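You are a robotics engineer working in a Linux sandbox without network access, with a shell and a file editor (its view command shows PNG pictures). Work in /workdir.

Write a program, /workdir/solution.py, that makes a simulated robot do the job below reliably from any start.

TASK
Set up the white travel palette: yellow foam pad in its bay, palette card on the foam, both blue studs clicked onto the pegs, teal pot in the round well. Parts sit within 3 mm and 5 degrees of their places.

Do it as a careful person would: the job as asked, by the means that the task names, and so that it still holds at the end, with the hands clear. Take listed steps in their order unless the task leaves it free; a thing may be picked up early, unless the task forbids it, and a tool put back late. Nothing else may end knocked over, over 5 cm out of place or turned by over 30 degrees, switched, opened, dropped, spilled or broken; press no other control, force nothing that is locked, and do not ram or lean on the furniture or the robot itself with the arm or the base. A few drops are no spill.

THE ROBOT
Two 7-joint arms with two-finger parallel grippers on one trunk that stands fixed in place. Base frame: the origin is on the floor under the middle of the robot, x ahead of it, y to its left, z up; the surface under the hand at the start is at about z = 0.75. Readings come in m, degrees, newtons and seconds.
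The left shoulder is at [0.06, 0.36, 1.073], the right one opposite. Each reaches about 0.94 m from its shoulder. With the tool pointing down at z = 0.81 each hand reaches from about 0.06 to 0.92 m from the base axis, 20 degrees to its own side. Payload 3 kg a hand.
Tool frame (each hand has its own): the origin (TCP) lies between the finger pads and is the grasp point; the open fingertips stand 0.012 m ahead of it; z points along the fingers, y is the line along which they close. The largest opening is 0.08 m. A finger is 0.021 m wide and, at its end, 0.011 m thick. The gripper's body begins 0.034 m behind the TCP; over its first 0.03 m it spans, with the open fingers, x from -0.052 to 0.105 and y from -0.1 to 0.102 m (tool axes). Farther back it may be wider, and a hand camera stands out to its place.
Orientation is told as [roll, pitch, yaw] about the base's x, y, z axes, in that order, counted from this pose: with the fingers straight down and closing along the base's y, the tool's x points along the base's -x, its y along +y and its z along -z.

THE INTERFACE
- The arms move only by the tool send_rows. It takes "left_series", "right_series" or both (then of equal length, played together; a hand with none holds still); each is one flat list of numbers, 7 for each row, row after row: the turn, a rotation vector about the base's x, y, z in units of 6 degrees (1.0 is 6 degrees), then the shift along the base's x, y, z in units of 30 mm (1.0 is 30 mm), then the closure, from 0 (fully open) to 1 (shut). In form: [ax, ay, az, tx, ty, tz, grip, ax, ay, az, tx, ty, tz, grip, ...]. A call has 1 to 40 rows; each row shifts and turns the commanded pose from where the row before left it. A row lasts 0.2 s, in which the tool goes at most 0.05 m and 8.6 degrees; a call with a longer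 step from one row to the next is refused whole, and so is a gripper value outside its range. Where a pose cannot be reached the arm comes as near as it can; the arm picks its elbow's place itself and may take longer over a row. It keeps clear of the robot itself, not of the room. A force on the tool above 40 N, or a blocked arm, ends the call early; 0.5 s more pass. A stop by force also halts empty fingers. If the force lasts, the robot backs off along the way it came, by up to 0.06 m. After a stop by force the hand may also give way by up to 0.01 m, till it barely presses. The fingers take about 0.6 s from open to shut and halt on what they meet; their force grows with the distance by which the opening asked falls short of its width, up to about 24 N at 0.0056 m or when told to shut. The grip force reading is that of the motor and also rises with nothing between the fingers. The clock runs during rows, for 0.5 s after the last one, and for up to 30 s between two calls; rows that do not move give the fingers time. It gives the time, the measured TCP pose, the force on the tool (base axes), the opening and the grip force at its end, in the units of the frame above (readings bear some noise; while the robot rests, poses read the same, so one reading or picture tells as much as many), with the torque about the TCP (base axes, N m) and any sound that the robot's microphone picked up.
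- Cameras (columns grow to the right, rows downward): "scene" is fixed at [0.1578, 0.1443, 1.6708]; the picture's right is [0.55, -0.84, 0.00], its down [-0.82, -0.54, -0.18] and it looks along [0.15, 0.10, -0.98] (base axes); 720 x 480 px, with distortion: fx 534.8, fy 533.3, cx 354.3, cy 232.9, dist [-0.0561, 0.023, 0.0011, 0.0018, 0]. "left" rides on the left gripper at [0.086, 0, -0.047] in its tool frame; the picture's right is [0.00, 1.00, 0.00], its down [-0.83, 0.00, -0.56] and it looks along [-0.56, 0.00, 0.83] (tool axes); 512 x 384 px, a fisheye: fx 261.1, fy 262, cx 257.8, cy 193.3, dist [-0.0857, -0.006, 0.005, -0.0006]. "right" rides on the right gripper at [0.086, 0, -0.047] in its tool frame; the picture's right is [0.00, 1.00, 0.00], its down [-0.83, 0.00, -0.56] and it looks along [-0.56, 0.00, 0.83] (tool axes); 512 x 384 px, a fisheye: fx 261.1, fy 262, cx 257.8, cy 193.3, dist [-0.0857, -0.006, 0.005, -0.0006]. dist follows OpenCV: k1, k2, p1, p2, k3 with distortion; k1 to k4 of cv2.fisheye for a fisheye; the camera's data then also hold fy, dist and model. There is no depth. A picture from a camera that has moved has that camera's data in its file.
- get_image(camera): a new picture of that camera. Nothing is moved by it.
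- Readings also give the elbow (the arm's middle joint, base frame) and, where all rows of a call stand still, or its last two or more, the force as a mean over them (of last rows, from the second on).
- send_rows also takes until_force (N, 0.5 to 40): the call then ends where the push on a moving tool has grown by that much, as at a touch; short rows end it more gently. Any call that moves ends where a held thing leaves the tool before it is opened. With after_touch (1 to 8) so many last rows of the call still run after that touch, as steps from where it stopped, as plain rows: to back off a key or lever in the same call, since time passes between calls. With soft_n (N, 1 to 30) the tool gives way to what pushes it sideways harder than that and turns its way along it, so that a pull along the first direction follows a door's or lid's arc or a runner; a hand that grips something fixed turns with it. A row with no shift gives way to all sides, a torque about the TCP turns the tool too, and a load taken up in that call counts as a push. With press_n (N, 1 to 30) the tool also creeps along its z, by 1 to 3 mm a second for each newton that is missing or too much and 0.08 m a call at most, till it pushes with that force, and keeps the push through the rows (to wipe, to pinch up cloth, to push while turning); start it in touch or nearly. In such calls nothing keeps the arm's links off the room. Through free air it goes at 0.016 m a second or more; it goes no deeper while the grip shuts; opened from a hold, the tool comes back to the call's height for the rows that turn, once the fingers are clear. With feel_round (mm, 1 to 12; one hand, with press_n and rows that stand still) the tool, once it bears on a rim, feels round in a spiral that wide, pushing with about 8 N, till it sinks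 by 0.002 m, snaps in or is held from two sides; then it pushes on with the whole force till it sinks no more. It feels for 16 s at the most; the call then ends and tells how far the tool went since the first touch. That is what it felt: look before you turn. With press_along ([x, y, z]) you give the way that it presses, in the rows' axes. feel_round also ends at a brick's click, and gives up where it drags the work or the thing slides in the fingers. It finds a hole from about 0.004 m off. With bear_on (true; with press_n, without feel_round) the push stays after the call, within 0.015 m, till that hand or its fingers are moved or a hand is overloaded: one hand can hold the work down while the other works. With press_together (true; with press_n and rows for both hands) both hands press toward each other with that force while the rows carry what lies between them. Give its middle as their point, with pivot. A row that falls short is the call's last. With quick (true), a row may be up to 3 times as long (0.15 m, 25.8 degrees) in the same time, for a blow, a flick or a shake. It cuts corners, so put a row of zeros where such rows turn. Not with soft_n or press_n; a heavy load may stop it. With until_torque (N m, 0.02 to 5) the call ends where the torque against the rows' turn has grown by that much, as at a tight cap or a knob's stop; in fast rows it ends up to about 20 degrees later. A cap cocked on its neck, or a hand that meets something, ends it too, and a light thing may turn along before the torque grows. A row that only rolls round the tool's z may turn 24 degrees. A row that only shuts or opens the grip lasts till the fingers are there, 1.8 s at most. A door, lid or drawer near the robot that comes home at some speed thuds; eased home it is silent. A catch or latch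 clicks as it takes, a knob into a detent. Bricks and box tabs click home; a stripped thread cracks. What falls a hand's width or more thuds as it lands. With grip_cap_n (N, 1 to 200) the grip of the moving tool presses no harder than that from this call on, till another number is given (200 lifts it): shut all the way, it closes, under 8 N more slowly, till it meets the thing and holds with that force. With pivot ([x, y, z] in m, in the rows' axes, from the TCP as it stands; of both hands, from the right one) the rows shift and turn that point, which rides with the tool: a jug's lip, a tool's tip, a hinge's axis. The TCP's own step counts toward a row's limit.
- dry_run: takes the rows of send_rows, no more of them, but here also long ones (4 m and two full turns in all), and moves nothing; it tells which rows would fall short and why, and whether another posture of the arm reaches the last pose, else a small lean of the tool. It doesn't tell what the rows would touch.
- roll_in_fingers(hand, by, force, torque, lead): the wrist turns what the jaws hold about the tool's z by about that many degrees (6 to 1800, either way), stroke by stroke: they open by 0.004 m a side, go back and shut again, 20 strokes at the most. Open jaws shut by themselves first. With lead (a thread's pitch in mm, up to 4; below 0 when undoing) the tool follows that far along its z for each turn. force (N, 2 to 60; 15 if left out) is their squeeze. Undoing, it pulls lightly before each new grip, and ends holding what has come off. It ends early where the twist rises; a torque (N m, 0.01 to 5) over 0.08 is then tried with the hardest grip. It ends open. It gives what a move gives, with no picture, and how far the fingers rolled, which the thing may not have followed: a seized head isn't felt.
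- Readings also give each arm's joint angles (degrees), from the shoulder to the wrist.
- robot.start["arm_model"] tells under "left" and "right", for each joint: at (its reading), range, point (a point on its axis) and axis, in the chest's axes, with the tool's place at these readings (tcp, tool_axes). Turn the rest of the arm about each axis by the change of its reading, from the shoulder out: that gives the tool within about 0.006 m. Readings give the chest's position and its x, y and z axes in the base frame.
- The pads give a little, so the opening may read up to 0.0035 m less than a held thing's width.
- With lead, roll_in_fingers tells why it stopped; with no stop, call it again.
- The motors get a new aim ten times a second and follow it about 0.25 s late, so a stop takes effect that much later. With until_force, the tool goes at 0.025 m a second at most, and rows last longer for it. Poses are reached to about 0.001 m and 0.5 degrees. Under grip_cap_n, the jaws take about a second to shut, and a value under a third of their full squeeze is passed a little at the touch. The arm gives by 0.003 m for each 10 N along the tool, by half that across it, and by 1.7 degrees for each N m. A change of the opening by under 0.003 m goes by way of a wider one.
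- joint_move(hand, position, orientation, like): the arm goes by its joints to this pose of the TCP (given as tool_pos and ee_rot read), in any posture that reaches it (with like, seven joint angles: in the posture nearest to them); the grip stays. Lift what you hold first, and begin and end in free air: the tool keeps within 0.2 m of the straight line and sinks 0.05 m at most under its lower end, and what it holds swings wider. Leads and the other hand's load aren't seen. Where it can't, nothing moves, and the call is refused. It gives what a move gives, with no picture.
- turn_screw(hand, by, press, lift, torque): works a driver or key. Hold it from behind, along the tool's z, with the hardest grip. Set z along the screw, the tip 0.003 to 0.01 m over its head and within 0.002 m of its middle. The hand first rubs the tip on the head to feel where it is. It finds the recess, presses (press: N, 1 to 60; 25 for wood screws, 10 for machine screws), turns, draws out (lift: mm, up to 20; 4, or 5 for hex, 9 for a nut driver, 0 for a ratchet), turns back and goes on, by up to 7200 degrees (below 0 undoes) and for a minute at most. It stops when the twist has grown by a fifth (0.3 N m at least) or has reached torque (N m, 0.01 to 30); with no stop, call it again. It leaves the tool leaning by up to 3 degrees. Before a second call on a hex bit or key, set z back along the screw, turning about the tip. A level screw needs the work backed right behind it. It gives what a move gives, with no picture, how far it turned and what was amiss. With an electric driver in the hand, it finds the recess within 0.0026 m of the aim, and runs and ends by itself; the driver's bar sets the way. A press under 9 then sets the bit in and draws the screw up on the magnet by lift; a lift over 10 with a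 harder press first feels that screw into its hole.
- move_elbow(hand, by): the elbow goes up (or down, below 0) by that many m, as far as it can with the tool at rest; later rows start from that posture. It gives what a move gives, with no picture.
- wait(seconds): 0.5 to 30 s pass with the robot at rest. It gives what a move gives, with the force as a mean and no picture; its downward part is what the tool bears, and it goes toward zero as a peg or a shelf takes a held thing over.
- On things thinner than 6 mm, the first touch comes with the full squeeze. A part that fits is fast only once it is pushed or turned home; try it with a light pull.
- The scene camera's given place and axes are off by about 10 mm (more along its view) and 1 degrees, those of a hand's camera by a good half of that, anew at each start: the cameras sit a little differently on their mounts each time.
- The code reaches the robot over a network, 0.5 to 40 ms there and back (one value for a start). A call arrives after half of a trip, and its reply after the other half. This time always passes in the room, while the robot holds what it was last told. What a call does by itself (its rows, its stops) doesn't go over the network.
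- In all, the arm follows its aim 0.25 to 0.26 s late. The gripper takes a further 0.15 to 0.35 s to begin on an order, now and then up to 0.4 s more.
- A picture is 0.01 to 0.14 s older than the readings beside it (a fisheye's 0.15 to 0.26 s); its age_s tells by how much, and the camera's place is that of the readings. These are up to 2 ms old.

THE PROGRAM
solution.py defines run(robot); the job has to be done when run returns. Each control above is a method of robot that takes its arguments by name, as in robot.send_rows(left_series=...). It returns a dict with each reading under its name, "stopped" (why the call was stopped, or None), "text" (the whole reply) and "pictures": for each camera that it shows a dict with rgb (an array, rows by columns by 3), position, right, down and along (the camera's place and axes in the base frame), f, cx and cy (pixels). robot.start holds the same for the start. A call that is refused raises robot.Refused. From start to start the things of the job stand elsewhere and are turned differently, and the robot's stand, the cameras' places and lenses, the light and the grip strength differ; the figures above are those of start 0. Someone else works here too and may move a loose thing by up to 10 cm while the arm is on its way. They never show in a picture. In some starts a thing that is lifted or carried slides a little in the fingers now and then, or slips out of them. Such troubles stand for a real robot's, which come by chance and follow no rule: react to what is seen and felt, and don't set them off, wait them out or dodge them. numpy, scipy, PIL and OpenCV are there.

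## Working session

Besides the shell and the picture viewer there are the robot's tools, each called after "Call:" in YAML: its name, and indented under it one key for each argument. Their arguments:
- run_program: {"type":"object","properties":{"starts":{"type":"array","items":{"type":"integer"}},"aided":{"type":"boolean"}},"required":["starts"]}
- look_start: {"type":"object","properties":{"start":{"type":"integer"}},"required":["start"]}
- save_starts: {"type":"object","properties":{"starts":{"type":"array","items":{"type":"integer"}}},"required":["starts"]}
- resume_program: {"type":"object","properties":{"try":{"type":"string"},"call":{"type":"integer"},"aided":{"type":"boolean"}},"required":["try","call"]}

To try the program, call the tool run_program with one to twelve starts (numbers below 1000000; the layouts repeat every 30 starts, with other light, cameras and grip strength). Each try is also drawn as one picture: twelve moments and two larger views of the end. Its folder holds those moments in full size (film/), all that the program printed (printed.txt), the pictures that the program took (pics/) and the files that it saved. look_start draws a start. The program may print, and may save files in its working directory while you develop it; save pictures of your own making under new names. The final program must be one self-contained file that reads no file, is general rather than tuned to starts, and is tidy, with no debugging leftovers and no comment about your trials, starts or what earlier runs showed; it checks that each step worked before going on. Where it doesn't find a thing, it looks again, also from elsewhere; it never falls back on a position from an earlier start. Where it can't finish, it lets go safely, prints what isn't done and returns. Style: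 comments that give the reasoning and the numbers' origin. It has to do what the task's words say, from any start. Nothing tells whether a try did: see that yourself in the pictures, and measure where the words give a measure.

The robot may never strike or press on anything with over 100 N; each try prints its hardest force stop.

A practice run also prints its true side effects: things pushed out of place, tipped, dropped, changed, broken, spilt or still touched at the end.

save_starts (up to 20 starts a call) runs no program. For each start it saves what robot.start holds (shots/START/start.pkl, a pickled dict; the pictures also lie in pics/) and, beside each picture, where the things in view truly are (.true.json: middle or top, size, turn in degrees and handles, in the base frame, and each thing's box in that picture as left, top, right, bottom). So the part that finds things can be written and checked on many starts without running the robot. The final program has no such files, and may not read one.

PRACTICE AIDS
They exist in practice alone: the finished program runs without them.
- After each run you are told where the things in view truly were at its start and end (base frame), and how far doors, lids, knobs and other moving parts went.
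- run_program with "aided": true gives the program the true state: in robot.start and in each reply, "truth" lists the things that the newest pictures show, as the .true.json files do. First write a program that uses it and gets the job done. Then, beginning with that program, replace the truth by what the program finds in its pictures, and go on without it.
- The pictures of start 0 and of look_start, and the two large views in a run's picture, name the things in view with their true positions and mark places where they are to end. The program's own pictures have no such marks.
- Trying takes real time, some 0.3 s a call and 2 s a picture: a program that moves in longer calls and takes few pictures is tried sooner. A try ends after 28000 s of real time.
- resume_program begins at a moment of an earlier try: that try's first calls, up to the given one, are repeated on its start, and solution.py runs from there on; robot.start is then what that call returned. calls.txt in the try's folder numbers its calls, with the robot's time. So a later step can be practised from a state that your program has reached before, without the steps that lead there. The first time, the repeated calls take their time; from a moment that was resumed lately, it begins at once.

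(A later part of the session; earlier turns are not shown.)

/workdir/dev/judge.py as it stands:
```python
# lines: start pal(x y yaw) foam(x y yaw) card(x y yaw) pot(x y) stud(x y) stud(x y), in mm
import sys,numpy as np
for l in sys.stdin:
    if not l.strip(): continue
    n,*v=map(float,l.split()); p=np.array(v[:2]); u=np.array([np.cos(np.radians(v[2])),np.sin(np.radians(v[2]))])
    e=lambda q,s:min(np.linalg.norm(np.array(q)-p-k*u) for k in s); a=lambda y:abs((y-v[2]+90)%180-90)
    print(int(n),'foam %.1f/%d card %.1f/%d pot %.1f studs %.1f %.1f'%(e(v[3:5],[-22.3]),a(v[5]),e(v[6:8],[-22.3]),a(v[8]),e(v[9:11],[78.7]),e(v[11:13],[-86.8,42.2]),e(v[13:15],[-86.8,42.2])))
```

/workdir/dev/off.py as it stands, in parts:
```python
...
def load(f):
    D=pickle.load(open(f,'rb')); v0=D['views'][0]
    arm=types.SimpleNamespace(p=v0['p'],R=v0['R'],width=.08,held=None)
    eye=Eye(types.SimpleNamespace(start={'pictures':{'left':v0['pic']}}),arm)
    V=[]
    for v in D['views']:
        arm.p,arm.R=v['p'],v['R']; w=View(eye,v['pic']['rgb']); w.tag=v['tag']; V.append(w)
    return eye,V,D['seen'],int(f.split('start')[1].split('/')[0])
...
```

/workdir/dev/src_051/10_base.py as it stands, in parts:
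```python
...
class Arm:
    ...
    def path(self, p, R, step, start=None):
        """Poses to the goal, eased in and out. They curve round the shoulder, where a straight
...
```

Call:
run_program:
  starts: [1092,1093,1094,1095,1096,1097,1098,1099,1100]

```text
start 1092: the program ran to its end; ended at 427 s after 210 calls; force stops 0; side effects: none; picture: runs/052_start1092/film.png
truly, at the start (base frame, m): travel palette middle [0.641, 0.167, 0.761], turned 82.0 degrees; yellow foam pad middle [0.819, 0.229, 0.76], turned 85.0 degrees; palette card middle [0.841, 0.285, 0.761], turned -177.0 degrees; teal water pot middle [0.775, 0.049, 0.765], turned 75.0 degrees; blue press stud middle [0.673, 0.305, 0.757], turned 113.0 degrees; blue press stud middle [0.779, 0.134, 0.757], turned 179.0 degrees; model barrel middle [0.878, -0.012, 0.77], turned -90.0 degrees; model crate middle [0.9, -0.085, 0.767], turned -78.0 degrees; round battlement middle [0.49, 0.628, 0.749], turned 0.0 degrees; model altar middle [0.915, 0.09, 0.766], turned -118.0 degrees
truly, at the end (base frame, m): travel palette middle [0.641, 0.167, 0.761], turned 82.0 degrees; yellow foam pad middle [0.638, 0.145, 0.761], turned 82.0 degrees; palette card middle [0.638, 0.145, 0.764], turned 82.0 degrees; teal water pot middle [0.653, 0.245, 0.771], turned 89.0 degrees; blue press stud middle [0.629, 0.082, 0.772], turned 98.0 degrees; blue press stud middle [0.647, 0.208, 0.772], turned -174.0 degrees; pad rest middle [0.7, 0.392, 0.757], turned -90.0 degrees; model altar middle [0.915, 0.09, 0.766], turned -118.0 degrees; model barrel middle [0.878, -0.012, 0.77], turned -90.0 degrees; work mat middle [0.945, 0.01, 0.751], turned -90.0 degrees; model crate middle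 [0.9, -0.085, 0.767], turned -78.0 degrees; model tower middle [1.005, 0.105, 0.788], turned -90.0 degrees; model wall middle [0.975, 0.012, 0.77], turned -66.0 degrees
truly, parts that move: top desk drawer unit drawer slides from 0 (shut) to 315 (open) mm: 0 at the start, 0 to 0 on the way, 0 at the end; second desk drawer unit drawer slides from 0 (shut) to 315 (open) mm: 0 at the start, 0 to 0 on the way, 0 at the end

start 1093: the program ran to its end; ended at 661 s after 310 calls; force stops 0; side effects: none; picture: runs/052_start1093/film.png
truly, at the start (base frame, m): travel palette middle [0.656, 0.145, 0.761], turned -90.0 degrees; yellow foam pad middle [0.776, 0.279, 0.761], turned -107.0 degrees; palette card middle [0.841, 0.141, 0.759], turned 2.0 degrees; teal water pot middle [0.601, 0.31, 0.765], turned -155.0 degrees; blue press stud middle [0.572, 0.062, 0.757], turned 124.0 degrees; blue press stud middle [0.731, -0.025, 0.757], turned 63.0 degrees; pad rest middle [0.7, 0.342, 0.757], turned -90.0 degrees; round battlement middle [0.49, 0.578, 0.749], turned 0.0 degrees
truly, at the end (base frame, m): travel palette middle [0.656, 0.145, 0.761], turned -90.0 degrees; yellow foam pad middle [0.657, 0.168, 0.761], turned -90.0 degrees; palette card middle [0.656, 0.166, 0.764], turned -90.0 degrees; teal water pot middle [0.657, 0.066, 0.771], turned -164.0 degrees; blue press stud middle [0.656, 0.231, 0.772], turned 137.0 degrees; blue press stud middle [0.656, 0.103, 0.772], turned 63.0 degrees; pad rest middle [0.7, 0.342, 0.757], turned -90.0 degrees; model altar middle [0.916, 0.037, 0.766], turned -118.0 degrees; model barrel middle [0.88, -0.065, 0.77], turned -90.0 degrees; palette lid middle [0.953, 0.306, 0.756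], turned -88.0 degrees; model tower middle [1.006, 0.053, 0.788], turned -89.0 degrees; work mat middle [0.947, -0.042, 0.751], turned -89.0 degrees; model wall middle [0.977, -0.04, 0.77], turned -66.0 degrees; model crate middle [0.902, -0.137, 0.767], turned -78.0 degrees
truly, parts that move: top desk drawer unit drawer slides from 0 (shut) to 315 (open) mm: 0 at the start, 0 to 0 on the way, 0 at the end; second desk drawer unit drawer slides from 0 (shut) to 315 (open) mm: 0 at the start, 0 to 0 on the way, 0 at the end

start 1094: the program ran to its end; ended at 512 s after 245 calls; force stops 0; side effects: none; picture: runs/052_start1094/film.png
truly, at the start (base frame, m): travel palette middle [0.64, 0.186, 0.761], turned -95.0 degrees; yellow foam pad middle [0.805, 0.362, 0.761], turned 169.0 degrees; palette card middle [0.733, 0.486, 0.758], turned 46.0 degrees; teal water pot middle [0.781, 0.27, 0.765], turned -128.0 degrees; blue press stud middle [0.559, 0.38, 0.757], turned -26.0 degrees; blue press stud middle [0.778, 0.188, 0.757], turned 105.0 degrees; round battlement middle [0.44, 0.628, 0.749], turned 0.0 degrees; blue capped turret middle [0.364, 0.69, 0.761], turned 0.0 degrees; pad rest middle [0.663, 0.393, 0.757], turned -85.0 degrees; model barrel middle [0.828, -0.012, 0.77], turned -90.0 degrees; short castle wall middle [0.442, 0.728, 0.761], turned 94.0 degrees; gate pier middle [0.368, 0.76, 0.767], turned 7.0 degrees; model crate middle [0.85, -0.085, 0.767], turned -78.0 degrees
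truly, at the end (base frame, m): travel palette middle [0.64, 0.186, 0.761], turned -95.0 degrees; yellow foam pad middle [0.642, 0.208, 0.761], turned 85.0 degrees; palette card middle [0.642, 0.208, 0.764], turned -95.0 degrees; teal water pot middle [0.633, 0.108, 0.771], turned -140.0 degrees; blue press stud middle [0.648, 0.272, 0.772], turned -24.0 degrees; blue press stud middle [0.636, 0.144, 0.772], turned 100.0 degrees; pad rest middle [0.663, 0.393, 0.757], turned -85.0 degrees; model altar middle [0.865, 0.09, 0.766], turned -118.0 degrees; model barrel middle [0.828, -0.012, 0.77], turned -90.0 degrees; model tower middle [0.955, 0.105, 0.788], turned -90.0 degrees; work mat middle [0.895, 0.01, 0.751], turned -90.0 degrees; model wall middle [0.925, 0.012, 0.77], turned -66.0 degrees; model crate middle [0.85, -0.085, 0.767], turned -78.0 degrees; palette lid middle [0.937, 0.362, 0.756], turned -91.0 degrees
truly, parts that move: top desk drawer unit drawer slides from 0 (shut) to 315 (open) mm: 0 at the start, 0 to 0 on the way, 0 at the end; second desk drawer unit drawer slides from 0 (shut) to 315 (open) mm: 0 at the start, 0 to 0 on the way, 0 at the end; third desk drawer unit drawer slides from 0 (shut) to 315 (open) mm: 0 at the start, 0 to 0 on the way, 0 at the end

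start 1095: the program ran to its end; ended at 528 s after 259 calls; force stops 0; side effects: none; picture: runs/052_start1095/film.png
truly, at the start (base frame, m): travel palette middle [0.642, 0.182, 0.761], turned 93.0 degrees; yellow foam pad middle [0.76, 0.35, 0.768], turned 94.0 degrees; palette card middle [0.761, 0.369, 0.764], turned 59.0 degrees; teal water pot middle [0.754, 0.154, 0.765], turned -95.0 degrees; blue press stud middle [0.788, 0.24, 0.757], turned -8.0 degrees; blue press stud middle [0.738, 0.023, 0.757], turned -135.0 degrees; pad rest middle [0.7, 0.392, 0.757], turned -90.0 degrees; round battlement middle [0.49, 0.628, 0.749], turned 0.0 degrees; model barrel middle [0.878, -0.012, 0.77], turned -90.0 degrees; blue capped turret middle [0.414, 0.69, 0.761], turned 0.0 degrees; short castle wall middle [0.492, 0.728, 0.761], turned 94.0 degrees; model crate middle [0.9, -0.085, 0.767], turned -78.0 degrees; model altar middle [0.915, 0.09, 0.766], turned -118.0 degrees
truly, at the end (base frame, m): travel palette middle [0.658, 0.09, 0.761], turned 93.0 degrees; yellow foam pad middle [0.659, 0.068, 0.761], turned 94.0 degrees; palette card middle [0.659, 0.068, 0.764], turned 94.0 degrees; teal water pot middle [0.653, 0.169, 0.771], turned -91.0 degrees; blue press stud middle [0.663, 0.004, 0.772], turned -28.0 degrees; blue press stud middle [0.655, 0.132, 0.772], turned -131.0 degrees; model barrel middle [0.878, -0.012, 0.77], turned -90.0 degrees; model altar middle [0.915, 0.09, 0.766], turned -118.0 degrees; pad rest middle [0.7, 0.392, 0.757], turned -90.0 degrees; model crate middle [0.9, -0.085, 0.767], turned -78.0 degrees; work mat middle [0.945, 0.01, 0.751], turned -90.0 degrees; model wall middle [0.975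, 0.012, 0.77], turned -66.0 degrees; model tower middle [1.005, 0.105, 0.788], turned -90.0 degrees
truly, parts that move: top desk drawer unit drawer slides from 0 (shut) to 315 (open) mm: 0 at the start, 0 to 0 on the way, 0 at the end; second desk drawer unit drawer slides from 0 (shut) to 315 (open) mm: 0 at the start, 0 to 0 on the way, 0 at the end

start 1096: the program ran to its end; ended at 772 s after 334 calls; force stops 0; side effects: none; picture: runs/052_start1096/film.png
truly, at the start (base frame, m): travel palette middle [0.642, 0.147, 0.761], turned -90.0 degrees; yellow foam pad middle [0.718, 0.336, 0.767], turned -14.0 degrees; palette card middle [0.833, 0.366, 0.758], turned -93.0 degrees; teal water pot middle [0.776, 0.231, 0.765], turned -139.0 degrees; blue press stud middle [0.623, 0.38, 0.757], turned -136.0 degrees; blue press stud middle [0.732, 0.059, 0.757], turned -120.0 degrees; round battlement middle [0.49, 0.578, 0.749], turned 0.0 degrees; blue capped turret middle [0.414, 0.64, 0.761], turned 0.0 degrees; short castle wall middle [0.492, 0.678, 0.761], turned 94.0 degrees; gate pier middle [0.418, 0.71, 0.767], turned 7.0 degrees; pad rest middle [0.723, 0.367, 0.757], turned -92.0 degrees; castle base middle [0.24, 0.645, 0.752], turned 0.0 degrees
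truly, at the end (base frame, m): travel palette middle [0.642, 0.147, 0.761], turned -90.0 degrees; yellow foam pad middle [0.641, 0.169, 0.761], turned -90.0 degrees; palette card middle [0.641, 0.168, 0.764], turned -90.0 degrees; teal water pot middle [0.642, 0.068, 0.771], turned -146.0 degrees; blue press stud middle [0.641, 0.233, 0.772], turned -150.0 degrees; blue press stud middle [0.642, 0.105, 0.772], turned -127.0 degrees; pad rest middle [0.722, 0.367, 0.757], turned -92.0 degrees; model altar middle [0.915, 0.04, 0.766], turned -118.0 degrees; model barrel middle [0.878, -0.062, 0.77], turned -90.0 degrees; work mat middle [0.945, -0.04, 0.751], turned -90.0 degrees; model tower middle [1.005, 0.055, 0.788], turned -90.0 degrees
truly, parts that move: top desk drawer unit drawer slides from 0 (shut) to 315 (open) mm: 0 at the start, 0 to 0 on the way, 0 at the end; second desk drawer unit drawer slides from 0 (shut) to 315 (open) mm: 0 at the start, 0 to 0 on the way, 0 at the end

start 1097: the program ran to its end; ended at 510 s after 242 calls; force stops 0; side effects: none; picture: runs/052_start1097/film.png
truly, at the start (base frame, m): travel palette middle [0.372, 0.079, 0.761], turned -83.0 degrees; yellow foam pad middle [0.407, 0.289, 0.761], turned 152.0 degrees; palette card middle [0.567, 0.263, 0.762], turned -37.0 degrees; teal water pot middle [0.476, 0.11, 0.765], turned 134.0 degrees; blue press stud middle [0.289, 0.133, 0.757], turned 60.0 degrees; blue press stud middle [0.416, -0.06, 0.757], turned 61.0 degrees; model barrel middle [0.578, -0.062, 0.77], turned -90.0 degrees; model altar middle [0.615, 0.04, 0.766], turned -118.0 degrees; model wall middle [0.675, -0.038, 0.77], turned -66.0 degrees; work mat middle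 [0.645, -0.04, 0.751], turned -90.0 degrees; model crate middle [0.6, -0.135, 0.767], turned -78.0 degrees; model tower middle [0.705, 0.055, 0.788], turned -90.0 degrees; pad rest middle [0.406, 0.365, 0.757], turned -100.0 degrees; model pillar middle [0.71, -0.125, 0.779], turned -65.0 degrees; palette lid middle [0.665, 0.281, 0.756], turned -93.0 degrees; bottle cap middle [0.595, -0.315, 0.808], turned -82.0 degrees
truly, at the end (base frame, m): travel palette middle [0.372, 0.08, 0.761], turned -82.0 degrees; yellow foam pad middle [0.369, 0.101, 0.761], turned 97.0 degrees; palette card middle [0.369, 0.101, 0.764], turned -82.0 degrees; teal water pot middle [0.382, 0.001, 0.771], turned 126.0 degrees; blue press stud middle [0.36, 0.165, 0.772], turned 67.0 degrees; blue press stud middle [0.377, 0.038, 0.772], turned 41.0 degrees; model altar middle [0.615, 0.04, 0.766], turned -118.0 degrees; model barrel middle [0.578, -0.062, 0.77], turned -90.0 degrees; bottle cap middle [0.595, -0.315, 0.808], turned -82.0 degrees; pad rest middle [0.406, 0.365, 0.757], turned -100.0 degrees; light flesh paint bottle middle [0.595, -0.315, 0.784], turned -82.0 degrees; work mat middle [0.645, -0.04, 0.751], turned -90.0 degrees; model crate middle [0.6, -0.135, 0.767], turned -78.0 degrees; model tower middle [0.705, 0.055, 0.788], turned -90.0 degrees; model wall middle [0.675, -0.038, 0.77], turned -66.0 degrees; palette lid middle [0.665, 0.281, 0.756], turned -93.0 degrees
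truly, parts that move: top desk drawer unit drawer slides from 0 (shut) to 315 (open) mm: 0 at the start, 0 to 0 on the way, 0 at the end; second desk drawer unit drawer slides from 0 (shut) to 315 (open) mm: 0 at the start, 0 to 0 on the way, 0 at the end

start 1098: the program ran to its end; ended at 512 s after 265 calls; force stops 0; side effects: none; picture: runs/052_start1098/film.png
truly, at the start (base frame, m): travel palette middle [0.662, 0.054, 0.761], turned 75.0 degrees; yellow foam pad middle [0.804, 0.359, 0.766], turned 57.0 degrees; palette card middle [0.66, 0.365, 0.764], turned -177.0 degrees; teal water pot middle [0.781, 0.01, 0.765], turned -120.0 degrees; blue press stud middle [0.67, 0.205, 0.757], turned 175.0 degrees; blue press stud middle [0.768, 0.158, 0.757], turned -170.0 degrees; round battlement middle [0.49, 0.578, 0.749], turned 0.0 degrees; pad rest middle [0.698, 0.311, 0.757], turned -118.0 degrees; blue capped turret middle [0.414, 0.64, 0.761], turned 0.0 degrees; model barrel middle [0.878, -0.062, 0.77], turned -90.0 degrees; short castle wall middle [0.492, 0.678, 0.761], turned 94.0 degrees; gate pier middle [0.418, 0.71, 0.767], turned 7.0 degrees; model crate middle [0.9, -0.135, 0.767], turned -78.0 degrees; model altar middle [0.915, 0.04, 0.766], turned -118.0 degrees
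truly, at the end (base frame, m): travel palette middle [0.662, 0.055, 0.761], turned 75.0 degrees; yellow foam pad middle [0.655, 0.033, 0.761], turned 74.0 degrees; palette card middle [0.656, 0.033, 0.764], turned 75.0 degrees; teal water pot middle [0.683, 0.131, 0.771], turned -150.0 degrees; blue press stud middle [0.639, -0.028, 0.772], turned 161.0 degrees; blue press stud middle [0.673, 0.095, 0.772], turned -170.0 degrees; pad rest middle [0.698, 0.311, 0.757], turned -118.0 degrees; model barrel middle [0.878, -0.062, 0.77], turned -90.0 degrees; model altar middle [0.915, 0.04, 0.766], turned -118.0 degrees; model crate middle [0.9, -0.135, 0.767], turned -78.0 degrees; work mat middle [0.945, -0.04, 0.751], turned -90.0 degrees; model wall middle [0.975, -0.038, 0.77], turned -66.0 degrees; model tower middle [1.005, 0.055, 0.788], turned -90.0 degrees; palette lid middle [0.943, 0.285, 0.756], turned -97.0 degrees
truly, parts that move: top desk drawer unit drawer slides from 0 (shut) to 315 (open) mm: 0 at the start, 0 to 0 on the way, 0 at the end; second desk drawer unit drawer slides from 0 (shut) to 315 (open) mm: 0 at the start, 0 to 0 on the way, 0 at the end; third desk drawer unit drawer slides from 0 (shut) to 315 (open) mm: 0 at the start, 0 to 0 on the way, 0 at the end

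start 1099: the program ran to its end; ended at 483 s after 245 calls; force stops 0; side effects: none; picture: runs/052_start1099/film.png
truly, at the start (base frame, m): travel palette middle [0.448, 0.15, 0.761], turned -87.0 degrees; yellow foam pad middle [0.684, 0.174, 0.763], turned -161.0 degrees; palette card middle [0.581, 0.427, 0.75], turned -54.0 degrees; teal water pot middle [0.584, 0.027, 0.765], turned 147.0 degrees; blue press stud middle [0.577, -0.029, 0.757], turned -119.0 degrees; blue press stud middle [0.532, 0.11, 0.757], turned 122.0 degrees; model barrel middle [0.678, -0.062, 0.77], turned -90.0 degrees; model crate middle [0.7, -0.135, 0.767], turned -78.0 degrees; pad rest middle [0.5, 0.342, 0.757], turned -90.0 degrees; model wall middle [0.775, -0.038, 0.77], turned -66.0 degrees; work mat middle [0.745, -0.04, 0.751], turned -90.0 degrees; model altar middle [0.715, 0.04, 0.766], turned -118.0 degrees; model pillar middle [0.81, -0.125, 0.779], turned -65.0 degrees; model tower middle [0.805, 0.055, 0.788], turned -90.0 degrees; bottle cap middle [0.695, -0.315, 0.808], turned -82.0 degrees; light flesh paint bottle middle [0.695, -0.315, 0.784], turned -82.0 degrees
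truly, at the end (base frame, m): travel palette middle [0.448, 0.15, 0.761], turned -87.0 degrees; yellow foam pad middle [0.446, 0.172, 0.761], turned 93.0 degrees; palette card middle [0.447, 0.171, 0.764], turned -87.0 degrees; teal water pot middle [0.453, 0.07, 0.771], turned 151.0 degrees; blue press stud middle [0.45, 0.108, 0.772], turned -123.0 degrees; blue press stud middle [0.443, 0.236, 0.772], turned 124.0 degrees; pad rest middle [0.5, 0.342, 0.757], turned -90.0 degrees; model altar middle [0.715, 0.04, 0.766], turned -118.0 degrees; model barrel middle [0.678, -0.062, 0.77], turned -90.0 degrees; bottle cap middle [0.695, -0.315, 0.808], turned -82.0 degrees; model tower middle [0.805, 0.055, 0.788], turned -90.0 degrees; work mat middle [0.745, -0.04, 0.751], turned -90.0 degrees; light flesh paint bottle middle [0.695, -0.315, 0.784], turned -82.0 degrees; palette lid middle [0.782, 0.287, 0.756], turned -79.0 degrees

start 1100: the program ran to its end; ended at 430 s after 220 calls; force stops 0; side effects: none; picture: runs/052_start1100/film.png
truly, at the start (base frame, m): travel palette middle [0.59, 0.219, 0.761], turned -81.0 degrees; yellow foam pad middle [0.72, 0.289, 0.753], turned 2.0 degrees; palette card middle [0.609, 0.455, 0.764], turned 107.0 degrees; teal water pot middle [0.58, 0.034, 0.765], turned -132.0 degrees; blue press stud middle [0.706, 0.141, 0.757], turned -90.0 degrees; blue press stud middle [0.744, 0.363, 0.757], turned -66.0 degrees; model barrel middle [0.828, -0.012, 0.77], turned -90.0 degrees; round battlement middle [0.44, 0.628, 0.749], turned 0.0 degrees; model crate middle [0.85, -0.085, 0.767], turned -78.0 degrees; model altar middle [0.865, 0.09, 0.766], turned -118.0 degrees; pad rest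 middle [0.636, 0.414, 0.757], turned -98.0 degrees; work mat middle [0.895, 0.01, 0.751], turned -90.0 degrees; blue capped turret middle [0.364, 0.69, 0.761], turned 0.0 degrees; model wall middle [0.925, 0.012, 0.77], turned -66.0 degrees; model tower middle [0.955, 0.105, 0.788], turned -90.0 degrees; short castle wall middle [0.442, 0.728, 0.761], turned 94.0 degrees
truly, at the end (base frame, m): travel palette middle [0.589, 0.218, 0.761], turned -81.0 degrees; yellow foam pad middle [0.586, 0.24, 0.761], turned -81.0 degrees; palette card middle [0.585, 0.24, 0.764], turned 99.0 degrees; teal water pot middle [0.602, 0.141, 0.771], turned -124.0 degrees; blue press stud middle [0.576, 0.303, 0.772], turned -83.0 degrees; blue press stud middle [0.596, 0.177, 0.772], turned -86.0 degrees; pad rest middle [0.636, 0.414, 0.757], turned -98.0 degrees; model altar middle [0.865, 0.09, 0.766], turned -118.0 degrees; model barrel middle [0.828, -0.012, 0.77], turned -90.0 degrees; palette lid middle [0.9, 0.365, 0.756], turned -89.0 degrees; model tower middle [0.955, 0.105, 0.788], turned -90.0 degrees
truly, parts that move: top desk drawer unit drawer slides from 0 (shut) to 315 (open) mm: 0 at the start, 0 to 0 on the way, 0 at the end; second desk drawer unit drawer slides from 0 (shut) to 315 (open) mm: 0 at the start, 0 to 0 on the way, 0 at the end
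```

Call:
run_program:
  starts: [1101,1102,1103,1104,1105,1106,1107,1108,1109]

```text
start 1101: the program ran to its end; ended at 431 s after 224 calls; force stops 0; side effects: none; picture: runs/053_start1101/film.png
truly, at the start (base frame, m): travel palette middle [0.655, 0.117, 0.761], turned -95.0 degrees; yellow foam pad middle [0.642, 0.298, 0.766], turned 157.0 degrees; palette card middle [0.795, 0.375, 0.757], turned -176.0 degrees; teal water pot middle [0.745, 0.036, 0.765], turned 53.0 degrees; blue press stud middle [0.776, 0.232, 0.757], turned 81.0 degrees; blue press stud middle [0.749, 0.157, 0.757], turned -151.0 degrees; round battlement middle [0.44, 0.578, 0.749], turned 0.0 degrees; model barrel middle [0.828, -0.062, 0.77], turned -90.0 degrees; pad rest middle [0.65, 0.342, 0.757], turned -90.0 degrees; model crate middle [0.85, -0.135, 0.767], turned -78.0 degrees; blue capped turret middle [0.364, 0.64, 0.761], turned 0.0 degrees
truly, at the end (base frame, m): travel palette middle [0.655, 0.116, 0.761], turned -95.0 degrees; yellow foam pad middle [0.656, 0.138, 0.761], turned 85.0 degrees; palette card middle [0.657, 0.138, 0.764], turned 85.0 degrees; teal water pot middle [0.648, 0.038, 0.771], turned 56.0 degrees; blue press stud middle [0.651, 0.075, 0.772], turned 68.0 degrees; blue press stud middle [0.662, 0.202, 0.772], turned -156.0 degrees; pad rest middle [0.65, 0.342, 0.757], turned -90.0 degrees; model altar middle [0.865, 0.04, 0.766], turned -118.0 degrees; model barrel middle [0.828, -0.062, 0.77], turned -90.0 degrees; model tower middle [0.955, 0.055, 0.788], turned -90.0 degrees; work mat middle [0.895, -0.04, 0.751], turned -90.0 degrees; model wall middle [0.925, -0.038, 0.77], turned -66.0 degrees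; model crate middle [0.85, -0.135, 0.767], turned -78.0 degrees; palette lid middle [0.937, 0.296, 0.756], turned -92.0 degrees
truly, parts that move: top desk drawer unit drawer slides from 0 (shut) to 315 (open) mm: 0 at the start, 0 to 0 on the way, 0 at the end; second desk drawer unit drawer slides from 0 (shut) to 315 (open) mm: 0 at the start, 0 to 0 on the way, 0 at the end; third desk drawer unit drawer slides from 0 (shut) to 315 (open) mm: 0 at the start, 0 to 0 on the way, 0 at the end

start 1102: the program ran to its end; ended at 823 s after 332 calls; force stops 0; side effects: none; picture: runs/053_start1102/film.png
truly, at the start (base frame, m): travel palette middle [0.631, 0.12, 0.761], turned -79.0 degrees; yellow foam pad middle [0.69, 0.315, 0.761], turned -26.0 degrees; palette card middle [0.734, 0.388, 0.762], turned -84.0 degrees; teal water pot middle [0.77, 0.135, 0.765], turned -101.0 degrees; blue press stud middle [0.772, 0.213, 0.757], turned 150.0 degrees; blue press stud middle [0.793, 0.055, 0.757], turned -25.0 degrees; pad rest middle [0.658, 0.399, 0.757], turned -83.0 degrees; model barrel middle [0.878, -0.012, 0.77], turned -90.0 degrees; round battlement middle [0.49, 0.628, 0.749], turned 0.0 degrees; model crate middle [0.9, -0.085, 0.767], turned -78.0 degrees; model altar middle [0.915, 0.09, 0.766], turned -118.0 degrees; bottle cap middle [0.895, -0.265, 0.808], turned -82.0 degrees; blue capped turret middle [0.414, 0.69, 0.761], turned 0.0 degrees; work mat middle [0.945, 0.01, 0.751], turned -90.0 degrees; model wall middle [0.975, 0.012, 0.77], turned -66.0 degrees; light flesh paint bottle middle [0.895, -0.265, 0.784], turned -82.0 degrees
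truly, at the end (base frame, m): travel palette middle [0.631, 0.12, 0.761], turned -80.0 degrees; yellow foam pad middle [0.626, 0.142, 0.761], turned -80.0 degrees; palette card middle [0.626, 0.141, 0.764], turned 100.0 degrees; teal water pot middle [0.645, 0.041, 0.771], turned -106.0 degrees; blue press stud middle [0.615, 0.205, 0.772], turned 145.0 degrees; blue press stud middle [0.638, 0.079, 0.772], turned -36.0 degrees; pad rest middle [0.658, 0.399, 0.757], turned -83.0 degrees; model barrel middle [0.878, -0.012, 0.77], turned -90.0 degrees; model altar middle [0.915, 0.09, 0.766], turned -118.0 degrees; model crate middle [0.9, -0.085, 0.767], turned -78.0 degrees; work mat middle [0.945, 0.01, 0.751], turned -90.0 degrees; model wall middle [0.975, 0.012, 0.77], turned -66.0 degrees; model tower middle [1.005, 0.105, 0.788], turned -90.0 degrees
truly, parts that move: top desk drawer unit drawer slides from 0 (shut) to 315 (open) mm: 0 at the start, 0 to 0 on the way, 0 at the end

start 1103: the program ran to its end; ended at 480 s after 226 calls; force stops 0; side effects: none; picture: runs/053_start1103/film.png
truly, at the start (base frame, m): travel palette middle [0.481, 0.283, 0.761], turned -92.0 degrees; yellow foam pad middle [0.701, 0.488, 0.763], turned 152.0 degrees; palette card middle [0.692, 0.324, 0.758], turned -74.0 degrees; teal water pot middle [0.496, 0.073, 0.765], turned 161.0 degrees; blue press stud middle [0.627, 0.199, 0.757], turned 83.0 degrees; blue press stud middle [0.516, 0.548, 0.757], turned 169.0 degrees; pad rest middle [0.55, 0.442, 0.757], turned -90.0 degrees; model barrel middle [0.728, 0.038, 0.77], turned -90.0 degrees; model crate middle [0.75, -0.035, 0.767], turned -78.0 degrees; model altar middle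 [0.765, 0.14, 0.766], turned -118.0 degrees; bottle cap middle [0.745, -0.215, 0.808], turned -82.0 degrees; work mat middle [0.795, 0.06, 0.751], turned -90.0 degrees; round battlement middle [0.34, 0.678, 0.749], turned 0.0 degrees; model wall middle [0.825, 0.062, 0.77], turned -66.0 degrees; light flesh paint bottle middle [0.745, -0.215, 0.784], turned -82.0 degrees; model pillar middle [0.86, -0.025, 0.779], turned -65.0 degrees
truly, at the end (base frame, m): travel palette middle [0.48, 0.283, 0.761], turned -92.0 degrees; yellow foam pad middle [0.481, 0.305, 0.761], turned 88.0 degrees; palette card middle [0.481, 0.305, 0.764], turned -92.0 degrees; teal water pot middle [0.477, 0.205, 0.771], turned 173.0 degrees; blue press stud middle [0.479, 0.241, 0.772], turned 81.0 degrees; blue press stud middle [0.484, 0.369, 0.772], turned 159.0 degrees; pad rest middle [0.55, 0.442, 0.757], turned -90.0 degrees; model altar middle [0.765, 0.14, 0.766], turned -118.0 degrees; model barrel middle [0.728, 0.038, 0.77], turned -90.0 degrees; palette lid middle [0.817, 0.417, 0.756], turned -90.0 degrees
truly, parts that move: top desk drawer unit drawer slides from 0 (shut) to 315 (open) mm: 0 at the start, 0 to 0 on the way, 0 at the end; second desk drawer unit drawer slides from 0 (shut) to 315 (open) mm: 0 at the start, 0 to 0 on the way, 0 at the end

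start 1104: the program ran to its end; ended at 430 s after 209 calls; force stops 0; side effects: none; picture: runs/053_start1104/film.png
truly, at the start (base frame, m): travel palette middle [0.641, 0.19, 0.761], turned 91.0 degrees; yellow foam pad middle [0.841, 0.311, 0.762], turned -70.0 degrees; palette card middle [0.854, 0.332, 0.761], turned -70.0 degrees; teal water pot middle [0.734, 0.234, 0.765], turned 4.0 degrees; blue press stud middle [0.8, 0.13, 0.757], turned -123.0 degrees; blue press stud middle [0.796, 0.198, 0.757], turned 23.0 degrees; pad rest middle [0.7, 0.392, 0.757], turned -90.0 degrees; round battlement middle [0.49, 0.628, 0.749], turned 0.0 degrees; model barrel middle [0.878, -0.012, 0.77], turned -90.0 degrees; model crate middle [0.9, -0.085, 0.767], turned -78.0 degrees; blue capped turret middle [0.414, 0.69, 0.761], turned 0.0 degrees; model altar middle [0.915, 0.09, 0.766], turned -118.0 degrees; bottle cap middle [0.895, -0.265, 0.808], turned -82.0 degrees; work mat middle [0.945, 0.01, 0.751], turned -90.0 degrees; short castle wall middle [0.492, 0.728, 0.761], turned 94.0 degrees
truly, at the end (base frame, m): travel palette middle [0.64, 0.189, 0.761], turned 91.0 degrees; yellow foam pad middle [0.64, 0.168, 0.761], turned -89.0 degrees; palette card middle [0.641, 0.168, 0.764], turned -89.0 degrees; teal water pot middle [0.639, 0.269, 0.771], turned -2.0 degrees; blue press stud middle [0.639, 0.231, 0.772], turned -121.0 degrees; blue press stud middle [0.642, 0.103, 0.772], turned 23.0 degrees; pad rest middle [0.7, 0.392, 0.757], turned -90.0 degrees; model altar middle [0.915, 0.09, 0.766], turned -118.0 degrees; model barrel middle [0.878, -0.012, 0.77], turned -90.0 degrees; work mat middle [0.945, 0.01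, 0.751], turned -90.0 degrees; model tower middle [1.005, 0.105, 0.788], turned -90.0 degrees; model crate middle [0.9, -0.085, 0.767], turned -78.0 degrees
truly, parts that move: top desk drawer unit drawer slides from 0 (shut) to 315 (open) mm: 0 at the start, 0 to 0 on the way, 0 at the end; second desk drawer unit drawer slides from 0 (shut) to 315 (open) mm: 0 at the start, 0 to 0 on the way, 0 at the end

start 1105: the program ran to its end; ended at 773 s after 384 calls; force stops 0; side effects: none; picture: runs/053_start1105/film.png
truly, at the start (base frame, m): travel palette middle [0.578, 0.23, 0.761], turned -88.0 degrees; yellow foam pad middle [0.764, 0.462, 0.766], turned -130.0 degrees; palette card middle [0.694, 0.282, 0.759], turned 173.0 degrees; teal water pot middle [0.738, 0.159, 0.765], turned -27.0 degrees; blue press stud middle [0.554, 0.435, 0.757], turned 102.0 degrees; pad rest middle [0.652, 0.407, 0.757], turned -91.0 degrees; round battlement middle [0.44, 0.628, 0.749], turned 0.0 degrees; blue capped turret middle [0.364, 0.69, 0.761], turned 0.0 degrees; short castle wall middle [0.442, 0.728, 0.761], turned 94.0 degrees
truly, at the end (base frame, m): travel palette middle [0.578, 0.231, 0.761], turned -89.0 degrees; yellow foam pad middle [0.579, 0.254, 0.761], turned 91.0 degrees; palette card middle [0.578, 0.253, 0.764], turned 91.0 degrees; teal water pot middle [0.58, 0.153, 0.771], turned -38.0 degrees; blue press stud middle [0.577, 0.317, 0.772], turned 95.0 degrees; blue press stud middle [0.579, 0.189, 0.772], turned -131.0 degrees; pad rest middle [0.652, 0.407, 0.757], turned -91.0 degrees; model altar middle [0.865, 0.09, 0.766], turned -118.0 degrees; model barrel middle [0.828, -0.012, 0.77], turned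 -90.0 degrees; palette lid middle [0.901, 0.376, 0.756], turned -90.0 degrees
truly, parts that move: top desk drawer unit drawer slides from 0 (shut) to 315 (open) mm: 0 at the start, 0 to 0 on the way, 0 at the end; second desk drawer unit drawer slides from 0 (shut) to 315 (open) mm: 0 at the start, 0 to 0 on the way, 0 at the end; third desk drawer unit drawer slides from 0 (shut) to 315 (open) mm: 0 at the start, 0 to 0 on the way, 0 at the end

start 1106: the program ran to its end; ended at 762 s after 345 calls; force stops 0; side effects: none; picture: runs/053_start1106/film.png
truly, at the start (base frame, m): travel palette middle [0.634, 0.202, 0.761], turned -92.0 degrees; yellow foam pad middle [0.637, 0.434, 0.766], turned -125.0 degrees; palette card middle [0.847, 0.22, 0.758], turned -7.0 degrees; teal water pot middle [0.705, 0.013, 0.765], turned 3.0 degrees; blue press stud middle [0.748, 0.26, 0.757], turned 15.0 degrees; blue press stud middle [0.821, 0.357, 0.757], turned -158.0 degrees; model barrel middle [0.878, -0.012, 0.77], turned -90.0 degrees; model crate middle [0.9, -0.085, 0.767], turned -78.0 degrees; bottle cap middle [0.895, -0.265, 0.808], turned -82.0 degrees; light flesh paint bottle middle [0.895, -0.265, 0.784], turned -82.0 degrees; round battlement middle [0.49, 0.628, 0.749], turned 0.0 degrees; pad rest middle [0.7, 0.392, 0.757], turned -90.0 degrees; blue capped turret middle [0.414, 0.69, 0.761], turned 0.0 degrees; work mat middle [0.945, 0.01, 0.751], turned -90.0 degrees; model altar middle [0.915, 0.09, 0.766], turned -118.0 degrees; model wall middle [0.975, 0.012, 0.77], turned -66.0 degrees
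truly, at the end (base frame, m): travel palette middle [0.633, 0.203, 0.761], turned -92.0 degrees; yellow foam pad middle [0.634, 0.224, 0.761], turned -92.0 degrees; palette card middle [0.633, 0.224, 0.764], turned -92.0 degrees; teal water pot middle [0.63, 0.124, 0.771], turned 0.0 degrees; blue press stud middle [0.635, 0.288, 0.772], turned 11.0 degrees; blue press stud middle [0.632, 0.161, 0.772], turned -175.0 degrees; pad rest middle [0.704, 0.389, 0.757], turned -90.0 degrees; model altar middle [0.915, 0.09, 0.766], turned -118.0 degrees; model barrel middle [0.878, -0.012, 0.77], turned -90.0 degrees
truly, parts that move: top desk drawer unit drawer slides from 0 (shut) to 315 (open) mm: 0 at the start, 0 to 0 on the way, 0 at the end; second desk drawer unit drawer slides from 0 (shut) to 315 (open) mm: 0 at the start, 0 to 0 on the way, 0 at the end; third desk drawer unit drawer slides from 0 (shut) to 315 (open) mm: 0 at the start, 0 to 0 on the way, 0 at the end

start 1107: the program ran to its end; ended at 444 s after 230 calls; force stops 0; side effects: none; picture: runs/053_start1107/film.png
truly, at the start (base frame, m): travel palette middle [0.526, 0.174, 0.761], turned -91.0 degrees; yellow foam pad middle [0.524, 0.442, 0.764], turned 168.0 degrees; palette card middle [0.693, 0.277, 0.758], turned 49.0 degrees; teal water pot middle [0.651, 0.043, 0.765], turned 7.0 degrees; blue press stud middle [0.56, 0.028, 0.757], turned -133.0 degrees; blue press stud middle [0.524, 0.312, 0.757], turned -166.0 degrees; pad rest middle [0.55, 0.392, 0.757], turned -90.0 degrees; bottle cap middle [0.745, -0.265, 0.808], turned -82.0 degrees; model crate middle [0.75, -0.085, 0.767], turned -78.0 degrees; model barrel middle [0.728, -0.012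, 0.77], turned -90.0 degrees; light flesh paint bottle middle [0.745, -0.265, 0.784], turned -82.0 degrees; model pillar middle [0.86, -0.075, 0.779], turned -65.0 degrees; model wall middle [0.825, 0.012, 0.77], turned -66.0 degrees; work mat middle [0.795, 0.01, 0.751], turned -90.0 degrees; model altar middle [0.765, 0.09, 0.766], turned -118.0 degrees; palette lid middle [0.824, 0.363, 0.756], turned -88.0 degrees
truly, at the end (base frame, m): travel palette middle [0.526, 0.174, 0.761], turned -91.0 degrees; yellow foam pad middle [0.527, 0.196, 0.761], turned 89.0 degrees; palette card middle [0.526, 0.196, 0.764], turned 89.0 degrees; teal water pot middle [0.525, 0.095, 0.771], turned 6.0 degrees; blue press stud middle [0.525, 0.132, 0.772], turned -134.0 degrees; blue press stud middle [0.528, 0.26, 0.772], turned -175.0 degrees; pad rest middle [0.55, 0.392, 0.757], turned -90.0 degrees; model altar middle [0.765, 0.09, 0.766], turned -118.0 degrees; model barrel middle [0.728, -0.012, 0.77], turned -90.0 degrees; work mat middle [0.795, 0.01, 0.751], turned -90.0 degrees; model tower middle [0.855, 0.105, 0.788], turned -90.0 degrees; model wall middle [0.825, 0.012, 0.77], turned -66.0 degrees; model crate middle [0.75, -0.085, 0.767], turned -78.0 degrees; palette lid middle [0.824, 0.363, 0.756], turned -88.0 degrees

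start 1108: the program ran to its end; ended at 448 s after 221 calls; force stops 0; side effects: none; picture: runs/053_start1108/film.png
truly, at the start (base frame, m): travel palette middle [0.503, 0.252, 0.761], turned 86.0 degrees; yellow foam pad middle [0.706, 0.44, 0.766], turned -47.0 degrees; palette card middle [0.497, 0.544, 0.75], turned -112.0 degrees; teal water pot middle [0.588, 0.236, 0.765], turned 80.0 degrees; blue press stud middle [0.611, 0.395, 0.757], turned 22.0 degrees; blue press stud middle [0.645, 0.28, 0.757], turned -70.0 degrees; model barrel middle [0.728, 0.088, 0.77], turned -90.0 degrees; model crate middle [0.75, 0.015, 0.767], turned -78.0 degrees; pad rest middle [0.597, 0.509, 0.757], turned -99.0 degrees; round battlement middle [0.34, 0.728, 0.749], turned 0.0 degrees; bottle cap middle [0.745, -0.165, 0.808], turned -82.0 degrees; model altar middle [0.765, 0.19, 0.766], turned -118.0 degrees; work mat middle [0.795, 0.11, 0.751], turned -90.0 degrees; light flesh paint bottle middle [0.745, -0.165, 0.784], turned -82.0 degrees; model wall middle [0.825, 0.112, 0.77], turned -66.0 degrees; blue capped turret middle [0.264, 0.79, 0.761], turned 0.0 degrees
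truly, at the end (base frame, m): travel palette middle [0.502, 0.251, 0.761], turned 86.0 degrees; yellow foam pad middle [0.5, 0.229, 0.761], turned -94.0 degrees; palette card middle [0.501, 0.229, 0.764], turned -94.0 degrees; teal water pot middle [0.507, 0.329, 0.771], turned 90.0 degrees; blue press stud middle [0.496, 0.165, 0.772], turned -4.0 degrees; blue press stud middle [0.505, 0.293, 0.772], turned -66.0 degrees; pad rest middle [0.597, 0.509, 0.757], turned -99.0 degrees; model altar middle [0.765, 0.19, 0.766], turned -118.0 degrees; model barrel middle [0.728, 0.088, 0.77], turned -90.0 degrees; work mat middle [0.795, 0.11, 0.751], turned -90.0 degrees; model crate middle [0.75, 0.015, 0.767], turned -78.0 degrees; model tower middle [0.855, 0.205, 0.788], turned -90.0 degrees; model wall middle [0.825, 0.112, 0.77], turned -66.0 degrees
truly, parts that move: top desk drawer unit drawer slides from 0 (shut) to 315 (open) mm: 0 at the start, 0 to 0 on the way, 0 at the end; second desk drawer unit drawer slides from 0 (shut) to 315 (open) mm: 0 at the start, 0 to 0 on the way, 0 at the end; third desk drawer unit drawer slides from 0 (shut) to 315 (open) mm: 0 at the start, 0 to 0 on the way, 0 at the end

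start 1109: the program ran to its end; ended at 505 s after 245 calls; force stops 1, the hardest at 40 N; side effects: none; picture: runs/053_start1109/film.png
truly, at the start (base frame, m): travel palette middle [0.349, 0.303, 0.761], turned 77.0 degrees; yellow foam pad middle [0.397, 0.637, 0.762], turned 167.0 degrees; palette card middle [0.535, 0.43, 0.759], turned 16.0 degrees; teal water pot middle [0.455, 0.296, 0.765], turned -4.0 degrees; blue press stud middle [0.382, 0.442, 0.757], turned -97.0 degrees; pad rest middle [0.4, 0.542, 0.757], turned -90.0 degrees; bottle cap middle [0.595, -0.115, 0.808], turned -82.0 degrees; model crate middle [0.6, 0.065, 0.767], turned -78.0 degrees; model barrel middle [0.578, 0.138, 0.77], turned -90.0 degrees; light flesh paint bottle middle [0.595, -0.115, 0.784], turned -82.0 degrees; palette lid middle [0.657, 0.518, 0.756], turned -87.0 degrees; model pillar middle [0.71, 0.075, 0.779], turned -65.0 degrees; model wall middle [0.675, 0.162, 0.77], turned -66.0 degrees; work mat middle [0.645, 0.16, 0.751], turned -90.0 degrees; model altar middle [0.615, 0.24, 0.766], turned -118.0 degrees; model tower middle [0.705, 0.255, 0.788], turned -90.0 degrees
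truly, at the end (base frame, m): travel palette middle [0.349, 0.302, 0.761], turned 77.0 degrees; yellow foam pad middle [0.344, 0.281, 0.761], turned 78.0 degrees; palette card middle [0.344, 0.281, 0.764], turned -103.0 degrees; teal water pot middle [0.367, 0.379, 0.771], turned -9.0 degrees; blue press stud middle [0.358, 0.343, 0.772], turned -68.0 degrees; blue press stud middle [0.33, 0.219, 0.772], turned -139.0 degrees; pad rest middle [0.4, 0.542, 0.757], turned -90.0 degrees; model altar middle [0.615, 0.24, 0.766], turned -118.0 degrees; model barrel middle [0.578, 0.138, 0.77], turned -90.0 degrees; model tower middle [0.705, 0.255, 0.788], turned -90.0 degrees; work mat middle [0.645, 0.16, 0.751], turned -90.0 degrees; palette lid middle [0.657, 0.518, 0.756], turned -87.0 degrees; model wall middle [0.675, 0.162, 0.77], turned -66.0 degrees; model crate middle [0.6, 0.065, 0.767], turned -78.0 degrees
truly, parts that move: second desk drawer unit drawer slides from 0 (shut) to 315 (open) mm: 0 at the start, 0 to 0 on the way, 0 at the end
```

```bash
cd /workdir && python3 dev/judge.py <<'EOF'
1092 641 167 82 638 145 82 638 145 82 653 245 629 82 647 208
1093 656 145 -90 657 168 -90 656 166 -90 657 66 656 231 656 103
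1094 640 186 -95 642 208 85 642 208 -95 633 108 648 272 636 144
1095 658 90 93 659 68 94 659 68 94 653 169 663 4 655 132
1096 642 147 -90 641 169 -90 641 168 -90 642 68 641 233 642 105
1097 372 80 -82 369 101 97 369 101 -82 382 1 360 165 377 38
1098 662 55 75 655 33 74 656 33 75 683 131 639 -28 673 95
1099 448 150 -87 446 172 93 447 171 -87 453 70 450 108 443 236
1100 589 218 -81 586 240 -81 585 240 99 602 141 576 303 596 177
1101 655 116 -95 656 138 85 657 138 85 648 38 651 75 662 202
1102 631 120 -80 626 142 -80 626 141 100 645 41 615 205 638 79
1103 480 283 -92 481 305 88 481 305 -92 477 205 479 241 484 369
1104 640 189 91 640 168 -89 641 168 -89 639 269 639 231 642 103
1105 578 231 -89 579 254 91 578 253 91 580 153 577 317 579 189
1106 633 203 -92 634 224 -92 633 224 -92 630 124 635 288 632 161
1107 526 174 -91 527 196 89 526 196 89 525 95 525 132 528 260
1108 502 251 86 500 229 -94 501 229 -94 507 329 496 165 505 293
1109 349 302 77 344 281 78 344 281 -103 367 379 358 343 330 219
EOF
for d in runs/05[23]_start*; do echo $d "printed: [$(cat $d/printed.txt | head -c 200)]" $(ls $d/pics/*.png | wc -l); done
cat > dev/m6.py <<'EOF'
# only the pictures round each extra overview: the two before the review, and the review's first
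from PIL import Image, ImageDraw
import glob,sys,os,json,numpy as np
rows=[]
for d in sorted(glob.glob('runs/05[23]_start*')):
    fs=sorted(glob.glob(d+'/pics/*_left.png'),key=lambda f:int(os.path.basename(f).split('_')[0]))
    z=[json.load(open(f[:-4]+'.json'))['position'][2] for f in fs]
    for i in range(16,len(fs)):
        if z[i]>1.03 and all(v<=1.03 for v in z[i-3:i]):
            rows.append((d[-4:],i,[fs[k] for k in (i-7,i-6,i-5,i-4,i-3,i-1,min(i+1,len(fs)-1),min(i+4,len(fs)-1))]))
print([(r[0],r[1]) for r in rows])
W,H=200,150
for part in range(0,len(rows),8):
    rr=rows[part:part+8]; m=Image.new('RGB',(8*W,len(rr)*H))
    for y,(n,i,fs) in enumerate(rr):
        for x,f in enumerate(fs):
            im=Image.open(f).convert('RGB').crop((36,0,476,330)).resize((W,H),Image.LANCZOS)
            if x==0: ImageDraw.Draw(im).text((3,3),f'{n} @{i}',fill=(255,0,255))
            m.paste(im,(x*W,y*H))
    m.save(f'dev/m{part//8}.png')
EOF
python3 dev/m6.py
```

```text
1092 foam 0.1/0 card 0.1/0 pot 1.0 studs 1.0 0.8
1093 foam 1.2/0 card 1.3/0 pot 1.0 studs 0.8 0.2
1094 foam 0.2/0 card 0.2/0 pot 0.4 studs 0.6 0.3
1095 foam 0.3/1 card 0.3/1 pot 1.0 studs 0.8 0.8
1096 foam 1.0/0 card 1.6/0 pot 0.3 studs 1.3 0.2
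1097 foam 1.1/1 card 1.1/0 pot 1.4 studs 1.0 0.9
1098 foam 1.3/1 card 0.5/0 pot 0.6 studs 1.0 0.8
1099 foam 0.9/0 card 1.3/0 pot 1.7 studs 0.3 0.8
1100 foam 0.5/0 card 0.5/0 pot 1.0 studs 0.9 0.8
1101 foam 1.0/0 card 0.2/0 pot 0.4 studs 1.1 0.7
1102 foam 1.1/0 card 1.5/0 pot 1.5 studs 1.0 0.6
1103 foam 0.4/0 card 0.4/0 pot 0.7 studs 0.5 1.2
1104 foam 1.4/0 card 1.4/0 pot 1.4 studs 0.3 0.9
1105 foam 1.6/0 card 0.5/0 pot 0.9 studs 0.9 0.3
1106 foam 1.3/0 card 1.5/0 pot 0.4 studs 2.0 0.5
1107 foam 0.7/0 card 0.5/0 pot 0.5 studs 0.3 0.9
1108 foam 0.5/0 card 0.6/0 pot 0.7 studs 0.6 0.1
1109 foam 0.7/1 card 0.7/0 pot 0.4 studs 0.5 1.7
runs/052_start1092 printed: [] 60
runs/052_start1093 printed: [] 91
runs/052_start1094 printed: [] 73
runs/052_start1095 printed: [] 81
runs/052_start1096 printed: [] 97
runs/052_start1097 printed: [] 73
runs/052_start1098 printed: [] 74
runs/052_start1099 printed: [] 66
runs/052_start1100 printed: [] 60
runs/053_start1101 printed: [] 60
runs/053_start1102 printed: [] 104
runs/053_start1103 printed: [] 66
runs/053_start1104 printed: [] 60
runs/053_start1105 printed: [] 110
runs/053_start1106 printed: [] 106
runs/053_start1107 printed: [] 60
runs/053_start1108 printed: [] 60
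runs/053_start1109 printed: [] 70
[('1093', 35), ('1093', 47), ('1094', 38), ('1095', 19), ('1095', 37), ('1096', 29), ('1096', 41), ('1096', 53), ('1097', 47), ('1098', 30), ('1102', 35), ('1102', 47), ('1102', 60), ('1105', 30), ('1105', 79), ('1105', 93), ('1106', 20), ('1106', 40), ('1106', 71), ('1109', 44)]
```

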